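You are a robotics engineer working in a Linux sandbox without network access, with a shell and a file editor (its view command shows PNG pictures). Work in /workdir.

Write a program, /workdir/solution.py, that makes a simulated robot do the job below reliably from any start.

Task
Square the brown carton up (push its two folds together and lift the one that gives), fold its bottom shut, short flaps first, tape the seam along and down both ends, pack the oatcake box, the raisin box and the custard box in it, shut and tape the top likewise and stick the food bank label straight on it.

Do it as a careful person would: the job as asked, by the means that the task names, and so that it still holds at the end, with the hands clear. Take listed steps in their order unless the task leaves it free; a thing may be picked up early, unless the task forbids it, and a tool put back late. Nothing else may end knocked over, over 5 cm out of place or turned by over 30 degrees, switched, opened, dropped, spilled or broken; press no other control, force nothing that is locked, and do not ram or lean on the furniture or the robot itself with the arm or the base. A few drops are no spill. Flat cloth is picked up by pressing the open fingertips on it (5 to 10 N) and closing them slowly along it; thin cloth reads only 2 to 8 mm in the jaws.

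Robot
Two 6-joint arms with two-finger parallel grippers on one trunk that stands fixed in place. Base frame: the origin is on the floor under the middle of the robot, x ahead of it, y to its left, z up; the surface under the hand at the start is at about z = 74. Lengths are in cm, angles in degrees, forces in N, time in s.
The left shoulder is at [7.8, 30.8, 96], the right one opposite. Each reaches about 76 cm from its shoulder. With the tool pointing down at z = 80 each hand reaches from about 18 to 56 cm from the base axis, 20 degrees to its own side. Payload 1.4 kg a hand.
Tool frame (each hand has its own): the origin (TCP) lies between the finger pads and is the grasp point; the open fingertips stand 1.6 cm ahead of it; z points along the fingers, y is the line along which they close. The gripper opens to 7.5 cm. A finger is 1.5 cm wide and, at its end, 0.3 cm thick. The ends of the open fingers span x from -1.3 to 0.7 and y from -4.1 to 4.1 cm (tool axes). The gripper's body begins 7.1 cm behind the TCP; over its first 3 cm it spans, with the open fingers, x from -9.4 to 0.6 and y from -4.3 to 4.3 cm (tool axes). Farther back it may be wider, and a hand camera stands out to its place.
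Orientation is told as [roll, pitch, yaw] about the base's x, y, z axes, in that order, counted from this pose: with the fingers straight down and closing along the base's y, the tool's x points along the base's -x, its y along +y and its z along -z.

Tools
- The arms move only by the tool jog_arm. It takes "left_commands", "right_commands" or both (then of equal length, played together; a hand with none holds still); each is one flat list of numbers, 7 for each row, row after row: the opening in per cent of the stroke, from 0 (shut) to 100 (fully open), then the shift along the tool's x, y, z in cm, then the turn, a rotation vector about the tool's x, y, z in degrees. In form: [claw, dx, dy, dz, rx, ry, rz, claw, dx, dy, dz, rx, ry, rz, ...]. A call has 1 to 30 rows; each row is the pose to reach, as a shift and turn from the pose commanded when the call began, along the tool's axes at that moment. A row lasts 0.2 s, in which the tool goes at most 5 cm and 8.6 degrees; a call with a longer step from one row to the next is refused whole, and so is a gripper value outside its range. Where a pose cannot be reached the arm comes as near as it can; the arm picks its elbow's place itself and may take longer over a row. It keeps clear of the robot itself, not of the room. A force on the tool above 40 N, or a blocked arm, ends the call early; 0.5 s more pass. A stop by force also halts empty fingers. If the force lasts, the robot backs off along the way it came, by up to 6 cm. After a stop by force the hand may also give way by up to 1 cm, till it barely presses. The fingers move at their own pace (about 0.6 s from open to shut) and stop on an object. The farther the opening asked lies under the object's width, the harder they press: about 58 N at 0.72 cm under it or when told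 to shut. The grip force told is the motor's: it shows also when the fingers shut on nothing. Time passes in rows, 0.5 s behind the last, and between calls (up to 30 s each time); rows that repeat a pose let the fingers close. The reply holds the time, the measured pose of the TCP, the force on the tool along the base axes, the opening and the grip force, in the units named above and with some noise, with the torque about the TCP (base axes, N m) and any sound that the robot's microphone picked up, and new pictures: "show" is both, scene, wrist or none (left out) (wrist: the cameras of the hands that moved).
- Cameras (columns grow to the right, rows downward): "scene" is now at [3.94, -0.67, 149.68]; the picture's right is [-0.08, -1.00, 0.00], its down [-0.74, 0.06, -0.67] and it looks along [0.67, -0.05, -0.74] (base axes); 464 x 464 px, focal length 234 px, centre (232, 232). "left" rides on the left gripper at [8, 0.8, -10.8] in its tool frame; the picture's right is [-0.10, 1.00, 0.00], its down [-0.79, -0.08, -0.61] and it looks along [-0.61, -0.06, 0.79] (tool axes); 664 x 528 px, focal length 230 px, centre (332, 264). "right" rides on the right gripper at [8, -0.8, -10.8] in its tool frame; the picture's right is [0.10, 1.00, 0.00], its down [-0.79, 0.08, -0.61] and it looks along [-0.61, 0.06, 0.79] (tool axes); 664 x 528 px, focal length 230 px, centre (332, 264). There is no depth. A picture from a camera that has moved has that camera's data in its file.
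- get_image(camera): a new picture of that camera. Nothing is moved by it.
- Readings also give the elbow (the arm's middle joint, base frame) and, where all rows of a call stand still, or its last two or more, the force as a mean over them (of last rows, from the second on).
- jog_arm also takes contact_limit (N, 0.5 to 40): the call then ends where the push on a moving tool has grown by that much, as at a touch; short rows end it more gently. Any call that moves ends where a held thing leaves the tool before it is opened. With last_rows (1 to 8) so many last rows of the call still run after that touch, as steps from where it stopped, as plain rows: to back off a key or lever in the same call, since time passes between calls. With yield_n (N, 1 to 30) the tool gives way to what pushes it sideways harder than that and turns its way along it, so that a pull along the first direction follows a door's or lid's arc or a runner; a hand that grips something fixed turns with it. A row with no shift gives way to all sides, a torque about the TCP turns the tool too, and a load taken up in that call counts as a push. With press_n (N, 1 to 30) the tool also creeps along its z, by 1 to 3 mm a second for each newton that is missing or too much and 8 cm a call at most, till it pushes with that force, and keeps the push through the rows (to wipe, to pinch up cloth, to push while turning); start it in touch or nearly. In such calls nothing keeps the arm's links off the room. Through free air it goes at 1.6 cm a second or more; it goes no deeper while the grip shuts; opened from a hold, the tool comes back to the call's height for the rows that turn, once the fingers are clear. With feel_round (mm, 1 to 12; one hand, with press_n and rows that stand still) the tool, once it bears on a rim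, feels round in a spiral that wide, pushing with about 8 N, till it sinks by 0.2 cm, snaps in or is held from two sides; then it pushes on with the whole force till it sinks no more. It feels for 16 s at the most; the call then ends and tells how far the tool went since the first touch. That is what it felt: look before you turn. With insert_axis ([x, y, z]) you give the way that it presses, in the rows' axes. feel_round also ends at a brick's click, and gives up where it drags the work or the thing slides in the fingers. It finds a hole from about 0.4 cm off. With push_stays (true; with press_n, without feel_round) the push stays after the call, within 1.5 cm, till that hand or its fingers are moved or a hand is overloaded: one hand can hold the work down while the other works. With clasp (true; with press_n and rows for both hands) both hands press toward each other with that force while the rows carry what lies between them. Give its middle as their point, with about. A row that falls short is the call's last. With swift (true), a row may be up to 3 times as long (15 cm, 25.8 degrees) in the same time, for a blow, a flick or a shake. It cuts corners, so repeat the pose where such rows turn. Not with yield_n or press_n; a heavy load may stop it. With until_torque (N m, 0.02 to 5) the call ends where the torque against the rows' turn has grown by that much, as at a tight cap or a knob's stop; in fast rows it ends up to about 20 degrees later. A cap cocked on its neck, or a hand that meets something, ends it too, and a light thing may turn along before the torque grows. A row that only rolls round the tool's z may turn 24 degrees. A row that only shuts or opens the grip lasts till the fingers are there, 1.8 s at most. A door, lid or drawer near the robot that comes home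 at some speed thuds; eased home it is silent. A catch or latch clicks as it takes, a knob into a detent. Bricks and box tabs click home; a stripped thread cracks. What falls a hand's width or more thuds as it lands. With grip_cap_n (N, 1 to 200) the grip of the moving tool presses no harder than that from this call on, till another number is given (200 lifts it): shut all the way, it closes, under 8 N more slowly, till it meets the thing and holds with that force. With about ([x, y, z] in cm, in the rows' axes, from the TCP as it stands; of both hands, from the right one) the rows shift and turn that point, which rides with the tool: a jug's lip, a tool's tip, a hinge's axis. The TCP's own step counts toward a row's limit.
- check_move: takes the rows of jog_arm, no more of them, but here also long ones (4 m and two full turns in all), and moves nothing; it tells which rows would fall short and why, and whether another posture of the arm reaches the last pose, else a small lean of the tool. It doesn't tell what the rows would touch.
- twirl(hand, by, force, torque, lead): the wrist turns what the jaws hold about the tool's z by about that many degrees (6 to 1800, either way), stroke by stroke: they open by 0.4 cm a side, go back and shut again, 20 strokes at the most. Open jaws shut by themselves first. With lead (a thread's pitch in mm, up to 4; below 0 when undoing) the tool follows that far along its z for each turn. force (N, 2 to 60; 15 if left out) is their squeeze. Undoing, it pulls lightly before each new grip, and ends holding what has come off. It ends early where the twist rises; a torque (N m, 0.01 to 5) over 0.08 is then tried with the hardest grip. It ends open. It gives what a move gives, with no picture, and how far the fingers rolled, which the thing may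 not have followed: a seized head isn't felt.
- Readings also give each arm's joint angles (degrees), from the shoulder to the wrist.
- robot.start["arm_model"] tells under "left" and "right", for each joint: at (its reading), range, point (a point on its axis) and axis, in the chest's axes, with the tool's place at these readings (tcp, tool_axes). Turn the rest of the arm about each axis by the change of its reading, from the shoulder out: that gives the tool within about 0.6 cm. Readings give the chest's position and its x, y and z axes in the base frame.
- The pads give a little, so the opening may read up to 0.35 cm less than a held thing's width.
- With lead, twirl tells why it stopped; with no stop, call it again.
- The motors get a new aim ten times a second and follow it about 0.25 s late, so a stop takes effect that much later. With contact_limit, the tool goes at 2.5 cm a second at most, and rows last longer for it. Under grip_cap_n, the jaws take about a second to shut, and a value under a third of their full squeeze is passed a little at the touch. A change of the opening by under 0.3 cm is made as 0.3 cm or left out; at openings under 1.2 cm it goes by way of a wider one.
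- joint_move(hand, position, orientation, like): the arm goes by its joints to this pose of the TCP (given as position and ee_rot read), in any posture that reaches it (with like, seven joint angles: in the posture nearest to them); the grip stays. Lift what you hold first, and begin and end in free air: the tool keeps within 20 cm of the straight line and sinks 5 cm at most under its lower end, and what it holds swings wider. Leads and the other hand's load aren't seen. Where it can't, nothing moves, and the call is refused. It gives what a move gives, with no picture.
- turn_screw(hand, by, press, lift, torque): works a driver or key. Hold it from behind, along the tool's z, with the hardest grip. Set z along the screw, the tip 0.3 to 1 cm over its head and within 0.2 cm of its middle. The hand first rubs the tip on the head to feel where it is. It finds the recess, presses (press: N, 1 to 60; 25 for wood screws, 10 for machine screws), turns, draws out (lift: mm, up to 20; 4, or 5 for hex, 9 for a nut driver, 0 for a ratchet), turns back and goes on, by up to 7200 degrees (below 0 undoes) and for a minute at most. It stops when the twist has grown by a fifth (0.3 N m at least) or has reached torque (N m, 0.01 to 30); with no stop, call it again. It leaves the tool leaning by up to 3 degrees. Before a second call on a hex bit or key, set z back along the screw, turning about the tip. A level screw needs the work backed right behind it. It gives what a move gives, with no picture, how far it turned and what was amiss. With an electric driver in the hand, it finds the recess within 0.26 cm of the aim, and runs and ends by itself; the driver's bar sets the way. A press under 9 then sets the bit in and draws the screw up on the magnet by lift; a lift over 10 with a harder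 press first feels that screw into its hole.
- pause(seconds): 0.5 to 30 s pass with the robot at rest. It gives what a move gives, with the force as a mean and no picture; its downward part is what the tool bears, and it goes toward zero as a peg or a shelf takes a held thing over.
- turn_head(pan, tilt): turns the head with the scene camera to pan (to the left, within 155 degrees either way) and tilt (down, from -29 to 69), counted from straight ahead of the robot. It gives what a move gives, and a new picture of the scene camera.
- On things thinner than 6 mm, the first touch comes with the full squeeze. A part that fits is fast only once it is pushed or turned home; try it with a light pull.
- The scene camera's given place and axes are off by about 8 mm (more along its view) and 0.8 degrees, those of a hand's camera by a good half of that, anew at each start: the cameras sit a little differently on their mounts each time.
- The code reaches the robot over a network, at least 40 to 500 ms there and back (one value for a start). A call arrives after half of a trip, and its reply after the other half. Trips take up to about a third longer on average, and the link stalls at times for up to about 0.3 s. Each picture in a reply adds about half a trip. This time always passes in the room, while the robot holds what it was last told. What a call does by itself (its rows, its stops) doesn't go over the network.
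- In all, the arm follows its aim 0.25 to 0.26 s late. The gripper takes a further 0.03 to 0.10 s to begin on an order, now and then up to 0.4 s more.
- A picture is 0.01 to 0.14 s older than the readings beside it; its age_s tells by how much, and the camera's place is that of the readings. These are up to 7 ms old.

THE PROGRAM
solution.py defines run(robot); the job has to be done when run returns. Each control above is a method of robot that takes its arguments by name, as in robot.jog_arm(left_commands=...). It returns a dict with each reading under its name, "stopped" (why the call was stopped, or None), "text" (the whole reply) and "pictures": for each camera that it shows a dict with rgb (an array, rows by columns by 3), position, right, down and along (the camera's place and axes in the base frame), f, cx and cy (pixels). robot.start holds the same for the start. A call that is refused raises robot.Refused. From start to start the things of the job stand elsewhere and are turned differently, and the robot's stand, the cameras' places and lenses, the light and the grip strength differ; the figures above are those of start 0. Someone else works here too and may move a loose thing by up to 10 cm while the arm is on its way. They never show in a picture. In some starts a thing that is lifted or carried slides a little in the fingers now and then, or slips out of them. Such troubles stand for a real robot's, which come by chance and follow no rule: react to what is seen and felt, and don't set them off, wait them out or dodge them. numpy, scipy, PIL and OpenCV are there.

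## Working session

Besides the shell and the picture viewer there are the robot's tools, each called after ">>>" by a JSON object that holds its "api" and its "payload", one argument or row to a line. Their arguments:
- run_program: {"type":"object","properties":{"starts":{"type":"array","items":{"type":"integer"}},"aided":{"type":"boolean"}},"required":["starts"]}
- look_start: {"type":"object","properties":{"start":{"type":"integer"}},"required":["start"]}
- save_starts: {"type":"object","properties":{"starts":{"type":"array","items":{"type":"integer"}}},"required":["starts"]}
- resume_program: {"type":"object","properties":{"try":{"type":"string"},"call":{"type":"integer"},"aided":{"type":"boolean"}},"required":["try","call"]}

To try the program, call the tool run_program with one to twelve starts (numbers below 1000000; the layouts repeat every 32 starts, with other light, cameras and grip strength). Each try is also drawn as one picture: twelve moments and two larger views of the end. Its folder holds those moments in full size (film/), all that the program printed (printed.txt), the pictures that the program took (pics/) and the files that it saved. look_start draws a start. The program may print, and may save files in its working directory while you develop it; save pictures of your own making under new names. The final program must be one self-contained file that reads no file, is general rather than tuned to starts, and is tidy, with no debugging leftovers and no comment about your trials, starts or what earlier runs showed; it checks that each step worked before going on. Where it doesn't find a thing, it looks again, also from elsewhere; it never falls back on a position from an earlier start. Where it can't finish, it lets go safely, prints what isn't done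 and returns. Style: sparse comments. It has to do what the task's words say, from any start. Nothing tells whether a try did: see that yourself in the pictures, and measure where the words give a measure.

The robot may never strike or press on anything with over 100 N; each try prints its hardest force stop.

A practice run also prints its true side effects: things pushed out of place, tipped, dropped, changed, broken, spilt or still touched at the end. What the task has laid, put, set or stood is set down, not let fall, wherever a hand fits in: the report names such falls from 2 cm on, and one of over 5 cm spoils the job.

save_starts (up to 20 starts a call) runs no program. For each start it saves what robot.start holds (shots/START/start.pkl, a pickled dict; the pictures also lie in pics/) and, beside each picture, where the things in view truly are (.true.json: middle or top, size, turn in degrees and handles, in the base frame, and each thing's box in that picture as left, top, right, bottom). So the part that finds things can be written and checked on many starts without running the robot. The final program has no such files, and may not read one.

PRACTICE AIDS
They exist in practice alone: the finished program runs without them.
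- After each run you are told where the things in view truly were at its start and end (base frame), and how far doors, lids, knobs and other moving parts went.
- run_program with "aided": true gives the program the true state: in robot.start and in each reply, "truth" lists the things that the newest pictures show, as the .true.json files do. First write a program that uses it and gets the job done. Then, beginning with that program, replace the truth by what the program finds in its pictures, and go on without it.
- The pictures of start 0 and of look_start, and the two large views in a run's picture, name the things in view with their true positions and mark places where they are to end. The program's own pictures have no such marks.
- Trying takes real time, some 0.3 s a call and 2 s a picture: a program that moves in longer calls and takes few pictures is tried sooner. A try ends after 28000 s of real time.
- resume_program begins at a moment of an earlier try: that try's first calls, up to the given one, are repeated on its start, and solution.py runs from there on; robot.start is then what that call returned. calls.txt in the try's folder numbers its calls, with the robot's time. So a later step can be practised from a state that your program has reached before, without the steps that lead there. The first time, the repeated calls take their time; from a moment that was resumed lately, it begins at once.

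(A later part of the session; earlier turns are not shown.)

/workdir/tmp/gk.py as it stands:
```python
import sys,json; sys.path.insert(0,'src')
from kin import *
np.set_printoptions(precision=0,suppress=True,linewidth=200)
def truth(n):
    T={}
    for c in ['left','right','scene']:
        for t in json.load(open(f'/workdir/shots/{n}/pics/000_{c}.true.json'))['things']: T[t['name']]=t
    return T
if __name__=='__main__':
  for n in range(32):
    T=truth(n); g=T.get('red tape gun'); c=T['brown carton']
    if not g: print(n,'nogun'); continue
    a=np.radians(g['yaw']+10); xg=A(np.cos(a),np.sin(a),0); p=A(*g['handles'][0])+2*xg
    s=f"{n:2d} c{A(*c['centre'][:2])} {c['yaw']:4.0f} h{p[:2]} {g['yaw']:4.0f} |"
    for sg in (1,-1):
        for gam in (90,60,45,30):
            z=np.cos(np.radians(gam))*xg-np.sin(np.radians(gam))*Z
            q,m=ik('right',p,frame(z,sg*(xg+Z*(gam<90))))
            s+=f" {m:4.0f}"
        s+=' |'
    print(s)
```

```bash
cd /workdir && cat src/job.py
```

```text
# ---------------------------------------------------------------- the job

class Job(Body):
    def __init__(self, robot):
        super().__init__(robot)
        self.see = Eyes(self)
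        self.table = Block((65, -10, TABLE - 10), 0, (90, 150, 10))
        self.things, self.packed = {}, []
        self.carton = self.gun_home = self.gun_left = None

    def blocks(self, *without):
        return [self.table] + [b for name, b in self.things.items() if name not in without]

    def slack(self, hand, aims, *without):
        """The least room, in cm, that these aims leave to the joints' limits and to things not meant to be touched."""
        least = np.inf
        for aim in aims:
            q, margin = aim.joints(hand)
            if margin < 0:
                return margin
            s = balls(hand, q, (aim.grip or 0) * 0.075)
            least = min(least, margin / 3, off_plate(s), *(b.gap(s) for b in self.blocks(*without)[1:]))
        return least

    def go(self, left=None, right=None, **options):
        if not self.move(left, right, **options):
            raise Trouble('an arm was stopped')

    def one(self, hand, aims, **options):
        self.go(**{hand: aims}, **options)

    def both(self, aims, **options):
        self.go(*map(aims, HANDS), **options)

    def wait(self, seconds):
        self.take(self.robot.pause(seconds=seconds))

    def survey(self):
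        self.rest()
        self.see.look()
        for name in BOXES:
            if name not in self.packed:
                self.things[name] = self.see.box(name)
        self.things['gun'] = gun_bounds(self.see.gun())
        self.label = self.see.label()
        self.things['feeder'] = Block(self.label.at(1.4), self.label.yaw, (14.2, 12, 7.6))

    def begin(self):
        self.rest()
        self.take(self.robot.turn_head(pan=0, tilt=69))
        self.edge, self.side = self.see.table()
        self.survey()
        self.things['carton'] = self.see.flat()
        limit = min(self.things['feeder'].corners()[:, 0]) - 15
        self.spot = carton_at(max(min(39, limit), self.edge + 9), -1, 0, UPTURNED + FLAP)

    # ------------------------------------------------------------ boxes

    def grasps(self, name, options):
        box = self.things[name]
        opening = (box.size[1] + 1.7) / 0.075
        rated = []
        for grasp in options:
            aims = [box_aim(box, grasp, up, opening) for up in (0, 5)]
            if min(aim.joints('left')[1] for aim in aims) > 3:
                room = min(self.slack('left', aims[:1], name), 0.5)
                rated.append((abs(grasp[0]) * 3 + abs(grasp[1]) / 2 + abs(grasp[2]) * 2 - room * 25, room, grasp))
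        return [grasp for _, room, grasp in sorted(rated) if room > -0.8]

    def lift_box(self, name, grasp):
        box = self.things[name]
        opening = (box.size[1] + 1.7) / 0.075
        self.travel(box_aim(box, grasp, 5, opening))
        self.go(box_aim(box, grasp, 3.2))
        self.steady('left')
        self.go(box_aim(box, grasp), step=1)
        self.go(box_aim(box, grasp, grip=0), hold=5, grip_cap_n=12)
        if abs(self.left.width - box.size[1]) > 0.7:
            raise Trouble(f'missed the {name}')
        del self.things[name]
        aim = self.left.aim
        along = aim.R.T @ box.W
        self.left.held = np.array([[*(aim.at + along @ A(x, 0, 2)), 3] for x in np.linspace(-1, 1, 3) * (box.size[0] / 2 - 2)])
        self.left.load = 1.2, aim.at
        self.go(box_aim(box, grasp, 5.5), step=2)

    def release(self, by):
        self.left.held = self.left.load = None
        self.go(self.left.aim.but(grip=min(100, (self.left.width + by) / 0.075)), hold=3)

    def parking(self, name, grasp, handy):
        """A free place at the left for a box held so; if handy, one where an upright hand can take it again."""
        box, level = self.things[name], (grasp[0], grasp[1], 0, grasp[3])
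        others = self.blocks(name)[1:] + [Block((50, -16.5, TABLE), 0, (70, 80, 5))]
        places = [Block((x, y, TABLE), yaw, box.size) for x in np.arange(max(self.edge + 4.5, 27), 64, 1.5)
                  for y in np.arange(self.side - 4.5, 28, -1) for yaw in (0, 90, 180, -90)]
        for place in sorted(places, key=lambda b: b.foot[0] - b.foot[1] + abs(wrap(b.yaw - box.yaw)) / 40):
            rim = outline(place)
            if rim[:, 0].min() < self.edge + 1.5 or rim[:, 1].max() > self.side - 1.5 or min(b.gap(rim) for b in others) < 2.7:
                continue
            slack = [self.slack('left', [box_aim(place, g, up, 97) for up in (0, 5.5)], name)
                     for g in (level, (0, 0, 0, 0), (0, 0, 0, 180))]
            if slack[0] > 0.5 and (not handy or max(slack[1:]) > 0.5):
                return place, level
        return None

    def park(self, name):
        options = [(shift, pitch, side, turn) for turn in (0, 180) for shift in (0, 2, -2)
                   for pitch in range(-50, 51, 10) for side in (0, 8, -8, 16, -16, 24, -24)]
        for handy, grasp in product((True, False), self.grasps(name, options)[:6]):
            found = self.parking(name, grasp, handy)
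            if found:
                break
        else:
            return False
        place, level = found
        self.lift_box(name, grasp)
        self.travel(box_aim(place, level, 5.5))
        self.go([box_aim(place, level, 1.5), box_aim(place, level, -0.2)], step=1.2)
        self.release(1.7)
        self.things[name] = place
        self.go(box_aim(place, level, 5))
        return True

    def in_the_way(self):
        zone = Block((self.spot.foot[0] - 2, -18, TABLE), 0, (46, 80, 5))
        return [name for name in BOXES if name in self.things and zone.gap(outline(self.things[name])) < 0]

    def clear_table(self):
        for _ in range(6):
            names = sorted(self.in_the_way(), key=lambda name: -self.things[name].foot[1])
            if not names:
                return
            if not any(self.park(name) for name in names):
                raise Trouble('no way to move the boxes aside')
            self.survey()

    # ------------------------------------------------------------ squaring up

    def opening_slack(self, flat):
        swept = Block(flat.at(0, 6), flat.yaw, (25.2, 49.4, 15))
        tipping = Block(flat.at(1.6, 7.6), flat.yaw, (28.4, 22.8, 15))
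        others = [b for name, b in self.things.items() if name != 'carton']
        room = min(b.gap(outline(area)) for b in others for area in (swept, tipping)) - 0.5
        room = min(room, flat.at(-14.4, 6)[0] - self.edge, flat.corners()[:, 0].min() - self.edge + 1.5)
        if room < 0:
            return room - 3
        tube = Block(flat.at(0, 7.6), flat.yaw, TUBE)
        return min(room, self.slack('left', [pin_aim(flat, x, z) for x, z in ((-1.8, 0), (-1.8, 5), (1.5, 0))], 'carton'),
                   self.slack('right', [raise_aim(flat, 0.2, a, out) for a, out in ((0, 2.5), (45, 0), (90, 0), (140, 0))]
                              + [upend_aim(tube, self.spot, 0, 35, -3, grip=100), upend_aim(tube, self.spot, 0, grip=100)], 'carton'))

    def flat_place(self, flat):
        places = [Block((x, y, TABLE), yaw, FLAT) for x in np.arange(35, 54, 1.0) for y in range(-28, -5, 2) for yaw in range(-20, 21, 5)]
        places.sort(key=lambda b: norm(b.foot - flat.foot) + abs(b.yaw - flat.yaw) / 6 + abs(b.yaw) / 4 + abs(b.foot[1] + 13) / 3)
        best = -np.inf, None
        for place in places:
            best = max(best, (self.opening_slack(place), place), key=lambda b: b[0])
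            if best[0] > 1.5:
                break
        return best

    def drag(self, flat, place):
        self.travel(*(drag_aim(flat, h, 6) for h in HANDS))
        self.both(lambda h: drag_aim(flat, h, 0.2), step=1.5)
        z = {h: self.arm[h].point()[2] - TABLE for h in HANDS}
        way = [blend(flat, place, t) for t in np.linspace(0, 1, 5)]
        pull = {h: unit(drag_aim(place, h, 0).p - drag_aim(flat, h, 0).p + 1e-3) * 3 - Z * 6 for h in HANDS}
        self.both(lambda h: [drag_aim(flat, h, z[h], -Z * 6)] + [drag_aim(b, h, z[h], pull[h]) for b in way], step=1.2)
        self.both(lambda h: [drag_aim(place, h, z[h], -Z * 3), drag_aim(place, h, z[h]), drag_aim(place, h, 6)])
        self.things['carton'] = place

    def lay_out(self):
        for _ in range(3):
            flat = self.things['carton']
            slack, place = self.flat_place(flat)
            if self.opening_slack(flat) > min(slack - 0.5, 0.7) and abs(flat.yaw) < 22:
                return
            self.drag(flat, place)
            self.survey()
            self.things['carton'] = self.see.flat()

    def pin(self, flat):
        """Gets the left fingertip onto the lower layer; returns the table's height as the right one reads it."""
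        over = raise_aim(flat, 0, 0, 2.5)
        self.travel(pin_aim(flat, -1.8, 5), over.but(Z * 8))
        self.go(pin_aim(flat, -1.8, -0.8), over.but(-Z * 0.6), step=1.2)
        z, floor = (self.arm[h].point()[2] - TABLE for h in HANDS)
        self.go(pin_aim(flat, -1.8, z, (0, 0, -15)))
        bare, x = self.left.point()[2], 1.0
        for up in (0.6, 0.85, 0.4):
            self.go([pin_aim(flat, x - 2.5, z + up + 0.4), pin_aim(flat, x - 1.8, z + up)], step=0.6)
            self.steady('left', within=0.12)
            self.go(pin_aim(flat, x, z + up), step=0.5)
            self.go(pin_aim(flat, x, z + 0.35, (0, 0, -15)))
            note(self, 'pin', round(self.left.point()[2] - bare, 2))
            if 0.12 < self.left.point()[2] - bare < 0.55:
                self.go(pin_aim(flat, x, z + 0.35, (3, 0, -22)))
                return floor
            self.go(pin_aim(flat, x, z + 1.2))
            x += 0.5
        raise Trouble('found no hold on the lower layer')

    def square(self):
        floor = self.pin(self.things['carton'])
        self.see.look()
        flat = self.see.flat()
        self.go(right=[raise_aim(flat, floor + 0.3, 0, out) for out in (2, -1)], step=0.6)
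        self.go(right=[raise_aim(flat, floor, a, 0, 6) for a in (0, 3, 10, 20, 30, 45, 60)], step=1.2)
        bend = 136
        for _ in range(3):
            self.go(right=[raise_aim(flat, floor, a, 0, 4) for a in np.linspace(75, bend, 6)], step=1.2)
            note(self, 'bent')
            self.wait(8)
            self.go(right=[raise_aim(flat, floor, a, 1) for a in (bend - 10, 112, 100)] + [raise_aim(flat, floor, 88, 5)], step=1.5)
            self.see.look()
            tube, angle = self.see.tube(Block(flat.at(0, 7.6), flat.yaw, TUBE))
            note(self, 'rest', angle)
            if angle > 85:
                break
            bend = min(bend + (90 - angle) * 1.4, 152)
        self.things['carton'] = tube
        self.go(self.left.aim.but(f=(0, 0, 0)))
        self.go(self.left.aim.but(flat.W @ A(-2.5, 1, 2)), self.right.aim.but((0, -3, 3)), step=1)
        self.go(self.left.aim.but(flat.W @ A(0, 5, 5)))

    def upend(self):
        self.survey()
        tube = self.things['carton'] = self.see.tube(self.things['carton'])[0]

        def aim(angle, *more, **changes):
            return upend_aim(tube, self.spot, angle, *more, **changes)

        self.travel(right=aim(0, 45, -3.5, grip=100).but((0, -3, 2)))
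        self.go(right=[aim(0, 35, -3, 0, 100), aim(0, up=0, grip=100)], step=2)
        self.go(right=[aim(0, up=0, grip=40), aim(8, grip=30), aim(15, grip=20)], step=1.5)
        self.go(right=aim(15), hold=4, grip_cap_n=20)
        self.things['carton'] = self.spot
        self.go(right=[aim(a) for a in range(20, 91, 10)], step=2, turn=3)
        self.go(right=[aim(90, up=-0.2), aim(90, up=-0.2, grip=50)], step=1, hold=2)
        self.go(right=[aim(90, 70, -2.5, grip=70), aim(90, 55, -3.5, grip=70).but((-2, -5, 0))], step=1.5)
        self.hinge = UPTURNED
        self.find_carton(0)

    def find_carton(self, flaps):
        self.survey()
        self.carton = self.things['carton'] = self.see.carton(self.things['carton'], self.hinge, flaps)

    # ------------------------------------------------------------ flaps

    def fold_short(self, dwell):
        carton, hinge = self.carton, self.hinge

        def aims(angles, **more):
            return lambda h: [short_aim(carton, hinge, h, a, **more) for a in angles]

        self.travel(*(short_aim(carton, hinge, h, 0, 4.5) for h in HANDS))
        self.both(aims([0], out=1.5))
        self.steady(*HANDS)
        self.both(aims(range(0, 76, 15)), step=1)
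        self.both(aims((90, 105, 120, 135), f=4), step=1)
        note(self, 'short bent')
        self.wait(dwell)
        self.both(aims((120, 105, 92, 80), out=1.5), step=1.5)
        self.both(aims([50], out=4), step=2)
        note(self, 'short')

    def fold_long(self):
        carton, hinge = self.carton, self.hinge

        def aims(angles, **more):
            return lambda h: [long_aim(carton, hinge, h, a, **more) for a in angles]

        self.travel(*(long_aim(carton, hinge, h, 0, 2.5) for h in HANDS))
        self.steady(*HANDS)
        self.both(aims([0]), step=1)
        force = dict.fromkeys(HANDS, 5)
        for angle in (8, 16, 28, 42, 58, 74, 90):
            self.both(lambda h: long_aim(carton, hinge, h, angle, f=force[h]), step=1)
            lag = {h: (self.arm[h].point() - self.arm[h].aim.p) @ long_normal(carton, h, angle) for h in HANDS}
            force = {h: np.clip(force[h] + 2.5 * lag[h], 3, 12) for h in HANDS}
            note(self, 'long', angle, *(round(v, 1) for v in lag.values()))
        self.wait(10)
        self.both(aims((75, 60, 45), out=1.5), step=1)
        self.go(self.left.aim.but((0, 3, 4)), self.right.aim.but((-1, -6, 3)))
        self.carton = self.things['carton'] = carton_at(*carton.foot[:2], carton.yaw, hinge + 4.8)

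    def fold(self):
        self.fold_short(12)
        self.fold_long()
        self.find_carton(53)

    def hold(self):
        carton, hinge = self.carton, self.hinge
        self.travel(hold_aim(carton, hinge, carton.size[2] - hinge + 3))
        self.steady('left')
        self.go([hold_aim(carton, hinge, min(z, carton.size[2] - hinge), f) for z, f in ((4, 0), (2, 3), (0.4, 8), (0.4, 13))], step=1)
        self.carton = self.things['carton'] = carton_at(*carton.foot[:2], carton.yaw, hinge + 0.3)
        note(self, 'held')

    # ------------------------------------------------------------ tape

    def swivel_gun(self, gun, to):
        def aim(where, up, grip=None):
            return eased('right', Aim(where.at(2, 0, 2.9 + up), where.W @ DOWN, TCP, grip=grip))

        self.travel(right=aim(gun, 8, 70))
        self.go(right=aim(gun, 0), step=2)
        self.go(right=aim(gun, 0, 0), hold=3, grip_cap_n=200)
        self.go(right=[aim(blend(gun, to, t), 0.5) for t in (0, 0.5, 1)] + [aim(to, 0)], step=1, turn=3)
        self.go(right=aim(to, 0, 70), hold=2)
        self.go(right=aim(to, 8))

    def gun_station(self, gun):
        for turn in range(0, 60, 2):
            place = turned_gun(gun, turn)
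            if self.slack('right', [gun_aim(place, up) for up in (0, 8)], 'gun') > 1.5:
                return place
        raise Trouble('the tape gun is out of reach')

    def ready_gun(self):
        gun = self.see.gun()
        self.gun_home = self.gun_home or gun
        for _ in range(2):
            place = self.gun_station(gun)
            if place.yaw - gun.yaw <= 6:
                break
            self.swivel_gun(gun, turned_gun(gun, place.yaw - gun.yaw + 3))
            self.survey()
            gun = self.see.gun()

    def take_gun(self):
        self.see.look()
        gun = self.see.gun()
        place = Block(gun.foot, self.gun_station(gun).yaw, gun.size)
        self.travel(right=gun_aim(place, 8))
        self.go(right=gun_aim(place, 3.5))
        self.steady('right')
        self.go(right=gun_aim(place), step=1.2)
        self.go(right=gun_aim(place, grip=0), hold=4, grip_cap_n=200)
        note(self, 'gun', self.right.width)
        if not 1.5 < self.right.width < 3.6:
            raise Trouble('missed the tape gun')
        del self.things['gun']
        self.gun_left = place
        self.right.held = np.column_stack([(GUN_BALLS[:, :3] - 2 * X) @ GUN_GRIP, GUN_BALLS[:, 3]])
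        self.right.load = 4.5, GUN_GRIP.T @ X * 8
        self.go(right=gun_aim(place, 10, 0), step=2)

    def return_gun(self):
        place = self.gun_left
        self.travel(right=gun_aim(place, 9, 0), step=3, turn=6)
        self.go(right=[gun_aim(place, 3, 0), gun_aim(place, 0.3, 0)], step=1.2)
        self.right.held = self.right.load = None
        self.go(right=gun_aim(place, 0, 0), step=1)
        self.go(right=gun_aim(place), hold=3)
        self.things['gun'] = gun_bounds(place)
        self.go(right=gun_aim(place, 8), step=2)

    def run_tape(self):
        """Lays tape up the right end wall and along the seam to just past its middle."""
        carton, hinge = self.carton, self.hinge
        roller = (rotv(-Z * 7) @ GUN_GRIP).T @ A(20.5, -7.3, 0)

        def aim(*more):
            return roller_aim(carton, hinge, roller, *more)

        def where():
            return carton.W.T @ (self.right.point(roller) - carton.at(z=hinge))

        self.travel(right=aim(-LONG - 6, -3), step=3, turn=6)
        self.steady('right')
        self.see.look()
        roller = self.see.roller(roller)
        self.go(right=aim(-LONG - 3.5, -5.5), step=1)
        self.steady('right')
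        self.go(right=aim(-LONG + 0.3, -5.5), step=0.7, hold=1)
        wall = where()[1]
        note(self, 'wall', where())
        self.go(right=[aim(wall, -5.5, 4), aim(wall, -1, 4)], step=0.7)
        for z in np.arange(-0.4, 4.5, 0.6):
            self.go(right=aim(wall, z, 4), step=0.7)
            note(self, 'up', round(z, 1), where())
            if where()[1] > wall + 1.1:
                break
        else:
            raise Trouble('the roller did not get over the edge')
        top = where()[2]
        self.go(right=[aim(wall + 3, top, 0, -2), aim(wall + 2.2, top, 0, -4.5), aim(wall + 14.2, top, 0.5, -4.5)], step=0.7)
        note(self, 'top', where())
        self.go(right=[aim(wall + 14.2, top), aim(wall + 13, top + 4), aim(wall + 4, top + 6)], step=1.2)

    def tape_half(self):
        self.ready_gun()
        self.hold()
        self.take_gun()
        self.run_tape()
        self.return_gun()
        self.go([hold_aim(self.carton, self.hinge, 0.4), hold_aim(self.carton, self.hinge, 5)], step=1.2)
        self.find_carton(90)

    # ------------------------------------------------------------ moving the carton

    def swing_carton(self, centre, way, reach, goal, to):
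        """Holds two opposite walls between shut fingertips and moves their middle and their normal."""
        height, lift = Z * (self.hinge - 2.8), 0.7
        squeeze = 6

        def aims(h, t, out=0, f=0, up=0):
            return clasp_aim(centre + (goal - centre) * t + height + Z * up, way + (to - way) * t, reach, h, out, f, lift * (f > 0))

        self.travel(*(aims(h, 0, 2.5, up=3) for h in HANDS))
        self.both(lambda h: aims(h, 0, 1.5), step=2)
        self.steady(*HANDS)
        self.both(lambda h: [aims(h, 0), aims(h, 0, 0, squeeze)], step=0.7)
        note(self, 'clasp')
        self.both(lambda h: [aims(h, t, 0, squeeze, 0.4) for t in np.linspace(0, 1, 9)] + [aims(h, 1, 0, squeeze)], step=1)
        note(self, 'swung')
        self.both(lambda h: [aims(h, 1), aims(h, 1, 2), aims(h, 1, 2.5, up=3)], step=1)

    def turn_round(self):
        for reach, to in ((LONG, 135), (WIDE, 135), (LONG, 90)):
            carton = self.carton
            way = 90 + wrap(carton.yaw + (90 if reach == WIDE else 0), 180)
            self.swing_carton(carton.foot, way, reach, self.spot.foot, to)
            self.things['carton'] = carton_at(*self.spot.foot[:2], carton.yaw + to - way, carton.size[2])
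            self.find_carton(90)

    def slide(self, x, y):
        carton = self.carton
        self.swing_carton(carton.foot, 90 + carton.yaw, LONG, A(x, y, TABLE), 90)
        self.things['carton'] = carton_at(x, y, 0, carton.size[2])

    def quarter_flip(self, start, yaw, end):
        top = A(self.spot.foot[0], (start[1] + end[1]) / 2, TABLE + 17.5)

        def aim(h, p, pitch, k=1, out=0, f=0):
            return flip_aim(p, yaw * (1 - k), h, pitch, out, f, 0.7 * (f > 0))

        self.travel(*(aim(h, start + Z * 2, 120, 0, 4.5) for h in HANDS))
        self.both(lambda h: aim(h, start, 117, 0, 1.5), step=2)
        self.steady(*HANDS)
        self.both(lambda h: [aim(h, start, 117, 0), aim(h, start, 117, 0, 0, 7)], step=0.7)
        note(self, 'clasp')
        self.both(lambda h: [aim(h, start + Z * 2, 117, 0, 0, 7), aim(h, top, 130, 0.5, 0, 7)] + [aim(h, top, a, 1, 0, 7) for a in (145, 160, 175, 190)]
                  + [aim(h, end + Z * 2.5, 207, 1, 0, 7), aim(h, end - Z * 0.3, 207, 1, 0, 7)], step=1.2, turn=3.5)
        note(self, 'flipped')
        self.both(lambda h: [aim(h, end, 207), aim(h, end + Z, 200, 1, 3), aim(h, end + Z * 3, 190, 1, 5)], step=1)

    def turn_upright(self):
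        carton, x = self.carton, self.spot.foot[0]
        self.quarter_flip(carton.at(-2.5, 0, 12.6), carton.yaw, A(x + 2, 0, TABLE + 10.3))
        self.things['carton'] = Block((x - 1.6, 0, TABLE), 0, (18, 22.8, 15.8))
        self.survey()
        lying = self.things['carton'] = self.see.lying(self.things['carton'])
        self.quarter_flip(lying.at(2, 0, 10.3), lying.yaw, A(x + 2.4, 1, TABLE + 7))
        self.hinge = UPRIGHT
        self.things['carton'] = carton_at(x, 1, 0, UPRIGHT + FLAP)
        self.find_carton(0)

    # ------------------------------------------------------------ packing

    def pack(self, name):
        carton, size, count = self.carton, BOXES[name], len(self.packed)
        if count < 2:
            side, shift, yaw, floor = (-1, 1)[count], 0.5, -90, 0.7
            way = [(0, 2, 21, 0), (0, 2, 12, 0), (0, 2, 5.8, 0), (side * 3, -0.8, 5.8, 8), (side * 3.7, -0.8, 3, 12), (side * 4, 0, 2.2, 12), (side * 4, 0, floor + 0.2, 12)]
        else:
            side, shift, yaw, floor = 0, -2.2, 0, 4.7
            way = [(-1.2, 0, z, 0) for z in (21, 16, 12, 7, floor - 0.3)]
        options = [(shift, 0, 0, turn) for turn in (0, 180)]
        if not self.grasps(name, options) and self.park(name):
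            self.survey()
        if not self.grasps(name, options):
            raise Trouble(f'no hold on the {name}')
        grasp = self.grasps(name, options)[0]
        aims = []
        for x, y, z, tilt in way:
            aim = box_aim(Block(carton.at(x, y, z), carton.yaw + yaw, size), (shift, 0, 0, 0))
            aims.append(eased('left', aim.but(R=rotv(-carton.W @ Y * side * tilt) @ aim.R)))
        self.lift_box(name, grasp)
        self.travel(aims[0], step=3)
        self.steady('left')
        for aim in aims[1:]:
            self.go(aim, step=1.2, show='both')
            note(self, 'pack', name)
        self.release(1)
        self.go(aims[-2::-1], step=1.5)
        self.packed.append(name)
        self.find_carton(0)

    # ------------------------------------------------------------ label

    def stick_label(self):
        label, carton = self.label, self.carton
        hand, other = 'left', 'right'
        tilt = 55
        self.travel(**{hand: label_aim(label, hand, -4, 2, tilt=tilt)})
        self.one(hand, label_aim(label, hand, -1.5, tilt=tilt))
        self.steady(hand)
        self.one(hand, label_aim(label, hand, 1.5, tilt=tilt), step=1)
        self.one(hand, label_aim(label, hand, 1.5, 1, 0, tilt), hold=6, grip_cap_n=15)
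        note(self, 'pinch', 'food bank label')
        self.one(hand, [label_aim(label, hand, 1, 4, 0, tilt), label_aim(label, hand, -4, 13, 0, tilt)], step=1.5)
        note(self, 'peeled', 'food bank label')
        self.arm[hand].held = np.array([[0, -SIDE[hand] * 0, z, 4] for z in (4, 8.5)], float)
        self.travel(**{hand: stick_aim(carton, hand, -3, 11)})
        self.steady(hand)
        note(self, 'over', 'food bank label')
        self.arm[hand].held = None
        self.one(hand, [stick_aim(carton, hand, -9.7 * (1 - cos(a)), 0.6 + 9.7 * sin(a)) for a in (48, 36, 24, 12, 0)], step=0.8)
        note(self, 'laid', 'food bank label')
        self.travel(**{other: rub_aim(carton, other, 0, 4, 5)})
        self.one(other, [rub_aim(carton, other, 0, y, up, f) for y, up, f in ((3.8, 0, 0), (3.8, 0, 6), (3.8, 1, 0), (0.3, 1.5, 0), (0.3, 0, 0), (0.3, 0, 9))], step=1)
        self.one(hand, stick_aim(carton, hand, 0.3, 1.2, 20), hold=3)
        self.one(hand, [stick_aim(carton, hand, 4.5, 1.2, 20), stick_aim(carton, hand, 12, 6, 20)], step=0.8)
        note(self, 'free', 'food bank label')
        for y in (-3.8, 0, 3.8):
            self.one(other, [rub_aim(carton, other, x, y, up, f) for x in (-2.2, 2.2) for up, f in ((1.5, 0), (0, 0), (0, 6), (0, 0), (1.5, 0))], step=1.5)
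        self.one(other, rub_aim(carton, other, 0, 6, 6))
        self.survey()
        note(self, 'done', 'food bank label')
```

```bash
cd /workdir && cat src/fake.py src/dev.py src/main.py mk.py dry.py v.py
```

```text
PTS = {'brown carton': (0, -7.7, 0), 'brown carton left wall': (11.2, 0, 0), 'brown carton right wall': (-11.2, 0, 0), 'brown carton back wall': (0, 7.7, 0)}
PIV = {f'brown carton {w} {e} flap': (u, v, s * h) for w, u, v, h in (('front', 0, -7.7, 5.1), ('back', 0, 7.7, 5.1), ('left', 11.2, 0, 4.7), ('right', -11.2, 0, 4.7)) for e, s in (('bottom', 1), ('top', -1))}
def true_carton(T):
    P = [(PTS[k], t['centre']) for k, t in T.items() if k in PTS] + [(PIV[k], t['pivot']) for k, t in T.items() if k in PIV]
    if len(P) < 3: return None
    a, b = np.array([p[0] for p in P]) * [1, 1, -1], np.array([p[1] for p in P])
    R = Rot.align_vectors(b - b.mean(0), a - a.mean(0))[0].as_matrix()
    return b.mean(0) - R @ a.mean(0), R * [1, 1, -1]
class Truth:
    def __init__(s, job): s.job, s.T, s.n = job, {t['name']: t for t in job.robot.start.get('truth', [])}, 0
    def look(s):
        r = s.job.robot.get_image(camera='scene'); s.new = {t['name']: t for t in r.get('truth', [])}; s.T.update(s.new)
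        s.pic = r.get('pictures', {}).get('scene')
    def keep(s, kind, *args):
        if DRY: return
        s.n += 1
        pickle.dump(dict(pic=s.pic, kind=kind, args=plain(args), T=s.new, arms={h: (a.p, a.R, a.width) for h, a in s.job.arm.items()}), open(f'look_{s.job.last["t"]:06.1f}_{kind}.pkl', 'wb'))
    def table(s):
        s.look(); s.keep('table'); c = s.T['brown carton']
        return min(c['centre'][0] - 17, s.T['oatcake box']['centre'][0] - 6), 47
    def box(s, name): t = s.T[name]; return s.job.things.get(name) if DRY and name in s.job.things else Block((*t['centre'][:2], TABLE), t['yaw'], BOXES[name])
    def gun(s):
        t = s.T.get('red tape gun') or dict(handles=[(44, -55)], yaw=10)
        if DRY and hasattr(s, 'g'): return s.g
        return Block((*t['handles'][0][:2], TABLE), t['yaw'] + 10, (1, 1, 1))
    def label(s): t = s.T['food bank label']; return s.job.label if t['centre'][2] > 83 else Block((*t['centre'][:2], TABLE), t['yaw'] + 90, LABEL)
    def flat(s):
        if DRY and 'carton' in s.job.things: return s.job.things['carton']
        s.keep('flat'); t = s.T['brown carton']; yaw = t['yaw'] + 90
        return Block(A(*t['centre'][:2], TABLE) - rotv(Z * yaw) @ Y * 7.55, yaw, FLAT)
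    def tube(s, guess):
        if DRY: return guess, 90
        s.keep('tube', guess); t = s.T['brown carton']
        return Block((*t['centre'][:2], TABLE), t['yaw'] + 90, TUBE), s.T['brown carton left wall']['now']
    def carton(s, guess, hinge, flaps):
        height = hinge + max(FLAP * cos(flaps), 0.3)
        if DRY: return carton_at(*guess.foot[:2], wrap(guess.yaw, 180), height)
        s.keep('carton', guess, hinge, flaps); c, R = true_carton(s.new)
        print('   carton', c, round(wrap(heading(R[:, 0]) - 90)), 'up', R[2, 2].round(2), flapstr(s.new))
        return carton_at(c[0], c[1], wrap(heading(R[:, 0]) - 90, 180), height)
    def lying(s, guess):
        if DRY: return guess
        s.keep('lying', guess); c, R = true_carton(s.new)
        print('   lying', c, round(wrap(heading(R[:, 0]) - 90)), 'up', R[2, 1].round(2), flapstr(s.new))
        return Block((*(c - R[:, 2] * 3.6)[:2], TABLE), wrap(heading(R[:, 0]) - 90, 180), guess.size)
    def roller(s, guess):
        s.keep('roller', guess); t = s.new.get('red tape gun')
        if DRY or not t: return guess
        arm = s.job.right; h = A(*t['handles'][0]); x = unit(A(*t['centre']) - h); y = unit(np.cross(arm.R @ GUN_GRIP.T @ Z, x))
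        r = arm.R.T @ (h + 22.5 * x - 7.3 * y - arm.p); print('   roller off', arm.R @ (r - guess))
        return r
Eyes = Truth
import pickle, base64, sys, time
np.set_printoptions(precision=1, suppress=True, linewidth=200)
DRY = False
QUIET = set()
KNOWN = ('t:', 'left_', 'right_', 'chest', 'head', 'left joints', 'right joints', 'stops so far')
def flapstr(T): return ' '.join(''.join(w[0] for w in n.split()[2:]) + f"={t['now']:.0f}" for n, t in sorted(T.items()) if 'now' in t and abs(t['now']) > 1.5 and n.split()[2:] not in (['back', 'wall'], ['right', 'wall']))
FULL = open('full.txt', 'w')
def out(s, loud=True):
    s = s.replace('  ', ' ').replace('[ ', '['); FULL.write(s + '\n'); FULL.flush()
    if loud: print(s)
def note(b, tag, *more):
    T = {t['name']: t for t in b.last.get('truth', [])}
    s = f"[{tag} t{b.last['t']:.0f}] " + ' '.join(f"{T[m]['centre']} y{T[m]['yaw']:.0f} t{T[m]['tilt']}" if isinstance(m, str) and m in T else str(m) for m in more)
    for h, a in b.arm.items():
        if norm(a.aim.p - REST[h].p) > 1: s += f" {h[0].upper()}e{a.point(a.aim.at) - a.aim.p}"
    out(s + ' ' + flapstr(T), tag in LOUD)
LOUD = ()
_take = Body.take
def take(s, reply):
    for l in reply['text'].split('\n'):
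        if l and not l.startswith(KNOWN): out(f"   ! t{reply['t']:.0f} " + l[:200], 'heard' not in l or 'thud' in l)
    return _take(s, reply)
Body.take = take
def plain(v):
    if isinstance(v, dict): return {k: plain(x) for k, x in v.items()}
    if isinstance(v, (list, tuple)): return type(v)(plain(x) for x in v)
    if type(v).__name__ in globals() and hasattr(v, '__dict__'): return {'__class': type(v).__name__, **plain({k: x for k, x in vars(v).items() if k not in ('job', 'pic', 'robot', 'last', 'left', 'right') and not k.startswith('_')})}
    return v
def build(v):
        d = {k: build(x) for k, x in v.items() if k != '__class'}
        if '__class' in v:
            o = object.__new__(globals()[v['__class']]); o.__dict__.update(d); return o
        return d
    if isinstance(v, (list, tuple)): return type(v)(build(x) for x in v)
    return v
def checkpoint(b, tag):
    if not DRY: pickle.dump((b.last['t'], plain(b), {k: v for k, v in b.last.items() if k != 'pictures'}), open(f'ck_{tag}.pkl', 'wb'))
def restore(b):
    old = build(pickle.loads(base64.b64decode(RESUME))[1]); see = b.see
    vars(see).update(vars(old.see)); vars(b).update(vars(old)); b.see = see
    b.left, b.right = b.arm['left'], b.arm['right']
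    b.take(b.robot.start)
STAGES = [('begin', 'begin'), ('clear', 'clear_table'), ('lay', 'lay_out'), ('square', 'square'), ('upend', 'upend'), ('fold1', 'fold'), ('tape1', 'tape_half'), ('turn1', 'turn_round'),
          ('tape2', 'tape_half'), ('flip', 'turn_upright'), ('pack1', 'pack', 'oatcake box'), ('pack2', 'pack', 'raisin box'), ('pack3', 'pack', 'custard box'),
          ('fold2', 'fold'), ('tape3', 'tape_half'), ('turn2', 'turn_round'), ('tape4', 'tape_half'), ('label', 'stick_label')]
def run(robot):
    b = Job(robot); stages = STAGES
    if RESUME:
        restore(b); stages = STAGES[[s[0] for s in STAGES].index(STAGE) + 1:]
    for tag, f, *args in stages:
        try: getattr(b, f)(*args)
        except Trouble as e: print('TROUBLE', tag, e, b.last['t']); return
        print(tag, b.last['t']); checkpoint(b, tag)
        if tag == UNTIL: return
import sys,glob,os,pickle,base64,subprocess
# mk.py [RUN@tag] [until=tag] [loud=a,b] [files...]
os.chdir('/workdir'); extra="RESUME = None\n"; opt=dict(until='',loud=''); files=[]
for a in sys.argv[1:]:
    if '@' in a:
        run,tag=a.split('@'); d=[r for r in sorted(glob.glob('runs/*')) if os.path.basename(r).startswith(run)][0]
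        raw=open(f'{d}/ck_{tag}.pkl','rb').read(); t=pickle.loads(raw)[0]
        calls=[l.split() for l in open(d+'/calls.txt') if l[0].isdigit()]
        n=min(calls,key=lambda c:abs(float(c[1])-t)); print('resume',os.path.basename(d),'call',n,t)
        extra=f"RESUME = {base64.b64encode(raw).decode()!r}\nSTAGE = {tag!r}\n"
    elif '=' in a: k,v=a.split('='); opt[k]=v
    else: files.append(a)
open('solution.py','w').write(''.join(open(f'src/{f}.py').read() for f in ['kin','bot','poses','dev','fake','job','main']+files)+extra+f"UNTIL = {opt['until']!r}\nLOUD = {tuple(opt['loud'].split(','))!r}\n")
subprocess.run(['python3','-m','py_compile','solution.py']); subprocess.run(['date'])
import sys,pickle,json,os,base64,importlib.util,numpy as np,time
os.chdir('/workdir/tmp')
spec=importlib.util.spec_from_file_location('sol','/workdir/solution.py'); S=importlib.util.module_from_spec(spec); spec.loader.exec_module(S)
S.DRY=True; S.Eyes=S.Truth
class Mock:
    class Refused(Exception): pass
    def __init__(s,n):
        s.start=pickle.load(open(f'/workdir/shots/{n}/start.pkl','rb'))
        T={}
        for c in ['scene','left','right']:
            for t in json.load(open(f'/workdir/shots/{n}/pics/000_{c}.true.json'))['things']: T[t['name']]=t
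        T.setdefault('brown carton',dict(centre=[50,-15,74],yaw=-90))
        s.start['truth']=list(T.values())
        s.r=dict(s.start)
        if S.RESUME:
            _,st,last=pickle.loads(base64.b64decode(S.RESUME)); s.start=dict(s.start,**last); s.r=dict(s.start)
        s.r['text']='t: 0'
    def jog_arm(s,**k):
        s.r=dict(s.r); n=0
        for h in S.HANDS:
            rows=k.get(h+'_commands')
            if rows:
                n=len(rows)//7; a=ARMS[h].aim; s.r[h+'_position']=list(a.point(S.TCP)); s.r[h+'_ee_rot']=list(S.to_rpy(a.R))
                fn=[f.f_code.co_name for f in frames()]
                s.r[h+'_grip_width']=max(rows[-7]*.075,5.4 if 'lift_box' in fn or 'pack' in fn or 'park' in fn else 2.2 if 'take_gun' in fn else 0)
                if 'pin' in fn and h=='left' and a.f[2]<-10 and a.p[2]>73.4: s.r[h+'_position'][2]+=0
                if 'run_tape' in fn and h=='right' and a.f[1]>2 and a.p[2]>JOB[0].hinge+74.5: s.r[h+'_position'][1]+=2
        s.r['t']=round(s.r['t']+n*.2+.7,1)
        return s.r
    def pause(s,seconds): s.r=dict(s.r,t=s.r['t']+seconds); return s.r
    def __getattr__(s,k): return lambda **kw: s.r
def frames():
    f=sys._getframe()
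    while f: yield f; f=f.f_back
_cmd=S.Arm.command; worst={}; LAST={}; ARMS={}; JOB=[]
def cmd(s,aim):
    q,m=aim.joints(s.hand); ARMS[s.hand]=s
    fn=next(f.f_code.co_name for f in frames() if f.f_code.co_name in vars(S.Job) and f.f_code.co_name not in('go','both','one'))
    def rec(k,v,lim):
        k=(fn,k,s.hand[0])
        if v<worst.get(k,(lim,))[0]: worst[k]=(round(v,1),aim.p.round(),q.round())
    rec('ik',m,2); B=LAST[s.hand]=S.balls(s.hand,q,(aim.grip or 0)*.075); rec('plate',S.off_plate(B),.5); rec('table',(B[12:,2]-B[12:,3]).min()-74,.3)
    for name,b in JOB[0].things.items():
        if name not in('carton','gun') and fn not in('lift_box','park','release') and (name,fn)!=('feeder','stick_label'): rec(name,b.gap(B),.3)
        if name=='carton' and fn=='stick_label': rec(name,b.gap(B[12:]),.3)
    if len(LAST)==2: rec('apart',S.apart(*LAST.values()),2)
    return _cmd(s,aim)
S.Arm.command=cmd
_i=S.Job.__init__
def init(s,r): _i(s,r); JOB[:]=[s]
S.Job.__init__=init
_sw=S.Job.swivel_gun
def sw(s,gun,to): s.see.g=to; _sw(s,gun,to)
S.Job.swivel_gun=sw
for n in eval(f'[{sys.argv[1]}]'):
    lines=[]; S.print=lambda *a: lines.append(' '.join(map(str,a))); t0=time.time()
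    m=Mock(n); worst.clear(); LAST.clear()
    try: S.run(m)
    except Exception as e:
        import traceback; print(traceback.format_exc()[-500:])
    print(n,'end',lines[-1],f'cpu {time.time()-t0:.0f}', JOB[0].spot.foot[:2].round())
    for k,w in worst.items(): print('   ',*k,*(w if len(sys.argv)>2 else w[:1]))
import sys,glob,os; sys.path.insert(0,'/workdir/tmp')
from PIL import Image, ImageDraw
# usage: v.py run cols pic[:x0,y0,x1,y1[:scale]] ...   (run = number or 'L')
runs=sorted(glob.glob('/workdir/runs/*'))
ims=[]
def rd(a): return runs[-1] if a=='L' else [r for r in runs if os.path.basename(r).startswith(a)][0]
d=rd(sys.argv[1]); cols=int(sys.argv[2])
for a in sys.argv[3:]:
    p=a.split(':')
    for f in sorted(glob.glob(f'{d}/pics/{p[0]}*.png') or glob.glob(f'{d}/{p[0]}*.png')):
        im=Image.open(f).convert('RGB')
        if len(p)>1 and p[1]: im=im.crop(tuple(map(int,p[1].split(','))))
        if len(p)>2: k=float(p[2]); im=im.resize((int(im.width*k),int(im.height*k)),Image.LANCZOS)
        ImageDraw.Draw(im).text((3,3),os.path.basename(f)[:-4],fill=(255,255,0)); ims.append(im)
w=max(i.width for i in ims);h=max(i.height for i in ims)
M=Image.new('RGB',(w*min(cols,len(ims)),h*((len(ims)+cols-1)//cols)))
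for k,im in enumerate(ims): M.paste(im,((k%cols)*w,(k//cols)*h))
M.save('/workdir/tmp/m.png'); print(M.size)
```

```bash
cd /workdir && cat tmp/dryall.txt | head -120; cat tmp/lay2.py; python3 tmp/lay2.py; ls runs | tail -5; ls runs/057*
```

```text
0 end flip 448.7 cpu 4 [40. -1.]
1 end flip 455.5 cpu 5 [43. -1.]
    drag ik l -55.9
    upend ik r -24.7
2 end flip 451.3 cpu 9 [38. -1.]
    pin ik l 1.7
    pin plate l -1.7
    square plate l -1.7
    upend ik r -16.9
    upend plate r -0.1
3 end flip 455.5 cpu 5 [39. -1.]
    quarter_flip custard box l -0.7
4 end flip 454.1 cpu 5 [39. -1.]
    quarter_flip raisin box l -0.3
5 end flip 429.1 cpu 8 [39. -1.]
    upend ik r -4.4
    quarter_flip custard box l -0.8
6 end flip 436.7 cpu 9 [39. -1.]
    quarter_flip custard box l -0.8
7 end flip 453.9 cpu 4 [39. -1.]
8 end flip 461.5 cpu 9 [39. -1.]
    pin plate l -1.6
    square plate l -1.6
    upend ik r -1.1
    upend plate r 0.5
9 end flip 446.2 cpu 6 [39. -1.]
10 end flip 452.5 cpu 10 [39. -1.]
    pin plate l -0.2
11 end flip 450.1 cpu 4 [39. -1.]
12 end flip 455.7 cpu 10 [39. -1.]
    pin plate l -0.2
    upend ik r 1.3
    quarter_flip oatcake box l -0.4
13 end flip 451.9 cpu 10 [39. -1.]
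    pin plate l -0.2
    upend ik r 1.3
14 end flip 449.1 cpu 10 [39. -1.]
    pin plate l -0.2
    upend ik r 1.3
15 end flip 427.3 cpu 3 [41. -1.]
40, in run
    b = Job(robot); stages = STAGES
  File "/workdir/dry.py", line 50, in init
    def init(s,r): _i(s,r); JOB[:]=[s]
                   ~~^^^^^
  File "/workdir/solution.py", line 619, in __init__
    self.see = Eyes(self)
               ~~~~^^^^^^
  File "/workdir/solution.py", line 569, in __init__
    def __init__(s, job): s.job, s.T, s.n = job, {t['name']: t for t in job.robot.start.get('truth', [])}, 0
                                                  ~^^^^^^^^
KeyError: 'name'

Traceback (most recent call last):
  File "/workdir/dry.py", line 61, in <module>
    print(n,'end',lines[-1],f'cpu {time.time()-t0:.0f}', JOB[0].spot.foot[:2].round())
                  ~~~~~^^^^
IndexError: list index out of range
import sys; sys.path.insert(0,'tmp')
from gk import *
np.set_printoptions(precision=0)
def rect(c,yaw,L,W):
    u=A(cos(yaw),sin(yaw)); v=A(-u[1],u[0]); c=A(*c[:2])
    return np.array([c+u*L/2*a+v*W/2*b for a,b in((1,1),(1,-1),(-1,-1),(-1,1))])
for n in range(32):
    T=truth(n); l=T.get('food bank label'); c=T.get('brown carton'); g=T.get('red tape gun')
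    s=f"{n:2d} c{A(*c['centre'][:2])} {c['yaw']:4.0f}" if c else f'{n:2d} ?'
    if l: r=rect(l['centre'],l['yaw'],7.6,11.4); s+=f" label{A(*l['centre'][:2])} {l['yaw']:4.0f} front {r[:,0].min():.1f} y {r[:,1].min():.0f}..{r[:,1].max():.0f}"
    if g: s+=f" gun h{A(*g['handles'][0][:2])} {g['yaw']:3.0f}"
    s+=' '+' '.join(f"{A(*T[k]['centre'][:2],T[k]['yaw'])}" for k in('oatcake box','raisin box','custard box') if k in T)
    print(s)
 0 c[ 48. -18.]  -92 label[76. -3.]  -64 front 69.4 y -9..3 [40. 10. 91.] [54. 11. 98.] [ 52.  -1. 171.]
 1 c[ 52. -22.]  -90 label[ 74. -10.]  -90 front 68.3 y -14..-6 [ 40.   3. 114.] [ 51.   0. -94.] [ 62.  -1. -52.]
 2 c[ 37. -12.]  -90 label[59.  0.]  -90 front 53.3 y -4..4 gun h[ 34. -53.]  10 [ 26.   6. -99.] [37.  6. 72.] [  48.   11. -106.]
 3 c[47. -8.]  -90 label[69.  5.]  -90 front 63.3 y 1..9 gun h[ 44. -48.]  10 [34. 17. 64.] [48. 17. 84.] [  59.   16. -134.]
 4 c[ 41. -18.]  -84 label[ 70. -11.]  -64 front 63.4 y -17..-5 [  40.   10. -120.] [51.  5. 99.] [ 63.   7. -34.]
 5 c[47. -7.]  -93 label[61. 10.] -124 front 54.2 y 4..17 [ 38.  20. -72.] [ 48.  13. -81.] [  51.   29. -107.]
 6 c[47. -2.]  -90 label[69. 10.]  -90 front 63.3 y 6..14 gun h[ 44. -43.]  10 [ 35.  26. -80.] [46. 18.  4.] [54. 30. -5.]
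 7 c[44. -7.]  -69 label[72. 13.]  -94 front 65.8 y 9..17 [ 40.  14. -96.] [ 50.  12. -80.] [ 57.  26. -90.]
 8 c[38. -4.]  -60 label[61.  8.]  -76 front 54.5 y 3..13 gun h[ 34. -41.]  11 [ 31.  27. -86.] [  40.   18. -109.] [ 52.  27. 120.]
 9 c[ 46. -17.]  -54 label[67.  3.]  -73 front 60.1 y -2..9 gun h[ 45. -57.]  24 [ 30.  14. -58.] [ 45.  18. -12.] [53.  5. 50.]
10 c[41. -7.]  -90 label[64.  5.]  -90 front 58.3 y 1..9 gun h[ 40. -48.]  10 [32. 23. 75.] [ 49.  12. -51.] [63. 17.  4.]
11 c[ 46. -15.]  -91 label[70.  0.] -110 front 63.8 y -6..6 [  36.   20. -100.] [49.  7. 25.] [ 48.  21. -47.]
12 c[ 42. -18.]  -90 label[64. -5.]  -90 front 58.3 y -9..-1 gun h[ 40. -58.]  10 [ 31.   6. -97.] [ 39.   7. -88.] [  49.    8. -112.]
13 c[ 42. -18.]  -90 label[64. -5.]  -90 front 58.3 y -9..-1 gun h[ 40. -58.]  10 [  29.   12. -104.] [ 41.   5. -94.] [52.  9. 53.]
14 c[ 42. -18.]  -90 label[64. -5.]  -90 front 58.3 y -9..-1 gun h[ 40. -58.]  10 [ 30.  14. -99.] [29.  2. -4.] [ 58.   8. 157.]
15 c[49. -5.]  -80 label[77. 13.] -120 front 69.9 y 7..19 [42. 23. 94.] [  56.   14. -126.] [  60.   26. -169.]
16 ? label[70. -2.]  -93 front 64.5 y -6..3 [ 44.  20. -78.] [  47.    8. -179.] [ 62.  21. 148.]
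17 c[ 33. -13.]  -89 label[54. -8.]  -88 front 48.6 y -12..-4 [  26.    7. -102.] [ 38.   6. -94.] [ 54.  11. 171.]
18 c[ 39. -16.]  -97 label[60.  6.]  -56 front 52.7 y 0..13 gun h[ 34. -59.]  25 [27. 14. 83.] [ 38.   6. -98.] [ 47.   7. -91.]
19 c[36. -8.]  -59 label[68.  7.]  -65 front 61.1 y 1..12 gun h[ 40. -51.]  30 [ 30.  16. -30.] [ 42.  22. -84.] [ 54.  17. -84.]
20 c[45. -2.]  -70 label[63.  5.]  -59 front 56.5 y -1..11 gun h[ 40. -42.]  -8 [ 32.  18. -85.] [ 48.  26. -84.] [63. 21.  7.]
21 c[45. -4.]  -64 label[71. 16.] -119 front 64.4 y 10..22 gun h[ 44. -48.]  14 [40. 24. 80.] [  50.   17. -104.] [ 59.  22. -95.]
22 c[ 48. -13.]  -80 label[60.  8.]  -98 front 54.1 y 3..12 gun h[ 40. -52.]   3 [ 31.   8. -90.] [ 40.  11. -74.] [ 50.  16. 100.]
23 c[ 42. -16.]  -97 label[68. -3.]  -98 front 61.7 y -7..2 [ 31.  14. -79.] [42. 14. 64.] [  54.    6. -113.]
24 c[ 45. -11.]  -92 label[65.  6.]  -73 front 58.2 y 1..11 gun h[ 41. -54.]  20 [ 40.  21. 104.] [ 52.  24. -35.] [50. 10. 95.]
25 c[34. -6.]  -88 label[57.  0.]  -92 front 51.5 y -4..4 gun h[ 34. -47.]  25 [ 25.  31. -91.] [ 32.  17. 126.] [  49.   24. -117.]
26 c[ 53. -19.]  -93 label[ 71. -15.]  -88 front 65.6 y -19..-11 [  40.   10. -100.] [50.  4. 97.] [ 62.  11. 155.]
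27 c[44. -4.]  -91 label[69. 10.]  -90 front 63.3 y 6..14 gun h[ 44. -43.]  10 [ 36.  20. -87.] [47. 26. 72.] [58. 18.  4.]
28 c[ 38. -12.]  -71 label[67.  8.] -102 front 60.4 y 3..13 [ 29.  20. -75.] [40. 16. 70.] [ 53.  12. -89.]
29 c[45. -2.]  -99 label[66. 21.] -111 front 59.7 y 15..26 gun h[ 38. -48.]  28 [31. 19. 97.] [ 42.  18. -70.] [ 53.  26. 123.]
30 c[ 52. -12.]  -90 label[74.  0.]  -90 front 68.3 y -4..4 [  40.   19. -124.] [  53.    8. -132.] [68. 13. 50.]
31 c[ 48. -24.]  -79 label[ 70. -15.]  -87 front 64.2 y -19..-11 [ 45.  -2. -84.] [58. 14. 69.] [ 56.  -3. 168.]
053_start27
054_start27
055_start27
056_start27
057_start27
calls.txt
ck_begin.pkl
ck_clear.pkl
ck_lay.pkl
film
film.png
full.txt
look_0004.5_table.pkl
look_0005.6_flat.pkl
look_0088.4_flat.pkl
look_0108.3_flat.pkl
pics
printed.txt
solution.py
```

```bash
cd /workdir && python3 v.py L 1 'film/0:' 2>/dev/null; ls runs/057*/film runs/057*/pics; cat runs/057*/full.txt; cat shots/27/pics/000_scene.true.json | head -c 3000
```

```text
(640, 4000)
runs/057_start27/film:
00_0s.png
01_5s.png
02_11s.png
03_27s.png
04_38s.png
05_49s.png
06_61s.png
07_71s.png
08_78s.png
09_96s.png
10_108s.png
11_112s.png

runs/057_start27/pics:
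000_left.json
000_left.png
000_right.json
000_right.png
000_scene.json
000_scene.png
002_scene.json
002_scene.png
003_scene.json
003_scene.png
005_scene.json
005_scene.png
022_scene.json
022_scene.png
036_scene.json
036_scene.png
054_scene.json
054_scene.png
062_scene.json
062_scene.png
074_scene.json
074_scene.png
[pin t107] 0.25 Le[-0.4 0.2 -0.3] Re[0.1 0.1 0.3] lw=2
  ! t112 right hand out of reach, approached as far as the arm can: row 3 (row 3: the arm would meet the robot's body; short by 0.5 cm and 2.0 degrees)
{"time_s": 0.0, "things": [{"name": "brown carton", "centre": [43.8, -4.0, 74.2], "size": [22.0, 10.1, 0.4], "yaw": -91.0, "tilt": 0, "foot_top_z": [74.0, 74.3]}, {"name": "oatcake box", "centre": [36.5, 20.0, 76.0], "size": [13.0, 5.6, 4.0], "yaw": -87.0, "tilt": 0, "foot_top_z": [74.0, 78.0], "box": [171, 256, 209, 275]}, {"name": "brown carton inside", "top": [39.3, -3.9, 81.8], "size": [20.8, 13.8], "yaw": -91.0}, {"name": "raisin box", "centre": [46.7, 25.9, 75.8], "size": [10.0, 5.4, 3.6], "yaw": 72.0, "tilt": 0, "foot_top_z": [74.0, 77.6], "box": [167, 233, 197, 253]}, {"name": "custard box", "centre": [58.1, 17.8, 76.1], "size": [11.0, 5.5, 4.2], "yaw": 4.0, "tilt": 0, "foot_top_z": [74.0, 78.2], "box": [198, 208, 214, 234]}, {"name": "food bank label", "centre": [69.0, 10.0, 81.5], "size": [7.6, 11.4, 0.0], "yaw": -90.0, "tilt": 0, "foot_top_z": [81.4, 81.6], "box": [216, 185, 236, 205]}, {"name": "brown carton front bottom flap", "centre": [34.9, -3.8, 74.2], "handles": [[31.9, -0.2, 74.2]], "moves": "turns", "axis": [0.01, 1.0, 0.0], "pivot": [38.7, -3.9, 74.2], "now": 0.0, "shut_open": [90.0, 0.0], "box": [224, 268, 283, 290]}, {"name": "brown carton left bottom flap", "centre": [35.3, -0.3, 74.8], "handles": [[32.3, -2.7, 74.9]], "moves": "turns",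 "axis": [-0.01, -1.0, 0.03], "pivot": [39.1, -0.4, 74.8], "now": 0.0, "shut_open": [90.0, 0.0], "box": [224, 263, 264, 286]}, {"name": "brown carton back bottom flap", "centre": [34.7, -18.8, 75.1], "handles": [[31.7, -22.4, 75.1]], "moves": "turns", "axis": [-0.01, -1.0, 0.0], "pivot": [38.5, -18.9, 75.1], "now": 0.0, "shut_open": [90.0, 0.0], "box": [265, 267, 326, 293]}, {"name": "brown carton left wall", "centre": [43.8, -0.4, 74.8], "moves": "turns", "axis": [-1.0, 0.01, 0.0], "pivot": [43.7, -7.9, 74.9], "now": 2.0, "shut_open": [90.0, 0.0], "box": [225, 243, 265, 266]}, {"name": "brown carton back wall", "centre": [43.6, -18.9, 75.1], "moves": "turns", "axis": [-1.0, 0.01, 0.0], "pivot": [43.4, -29.9, 74.9], "now": 178.0, "shut_open": [90.0, 0.0], "box": [264, 244, 324, 274]}, {"name": "brown carton front top flap", "centre": [52.6, -4.1, 74.2], "handles": [[55.6, -4.1, 74.2]], "moves": "turns", "axis": [-0.01, -1.0, 0.0], "pivot": [48.8, -4.0, 74.2], "now": 0.0, "shut_open": [90.0, 0.0]}, {"name": "brown carton left top flap", "centre": [52.3, -0.5, 74.8], "handles": [[55.3, -0.6, 74.8]], "moves": "turns", "axis": [0.01, 1.0, -0.03], "pivot": [48.5, -0.5, 74.8], "now": 0.0, "shut_open": [90.0, 0.0], "box": [229, 228, 265, 245]}, {"name": "brown carton back top flap", "centre": [52.5, -19.1, 75.1], "handles": [[55.4, -19.1, 75.1]], "moves": "turns", "axis": [0.01, 1.0, 0.0], "pivot": [48.6, -19.0, 75.1], "now": 0.0, "shut_open": [90.0, 0.0], "box": [266, 230, 320, 249]}, {"name": "red tape gun", "centre": [53.4, -39.6, 76.9], "size": [30.7, 12.5, 5.8], "yaw": 10.0, "tilt": 0, "foot_top_z": [74.0, 79.8], "handles": [[44.5, -42.9, 76.9]], "box": [324, 222, 370, 276]}]}
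```

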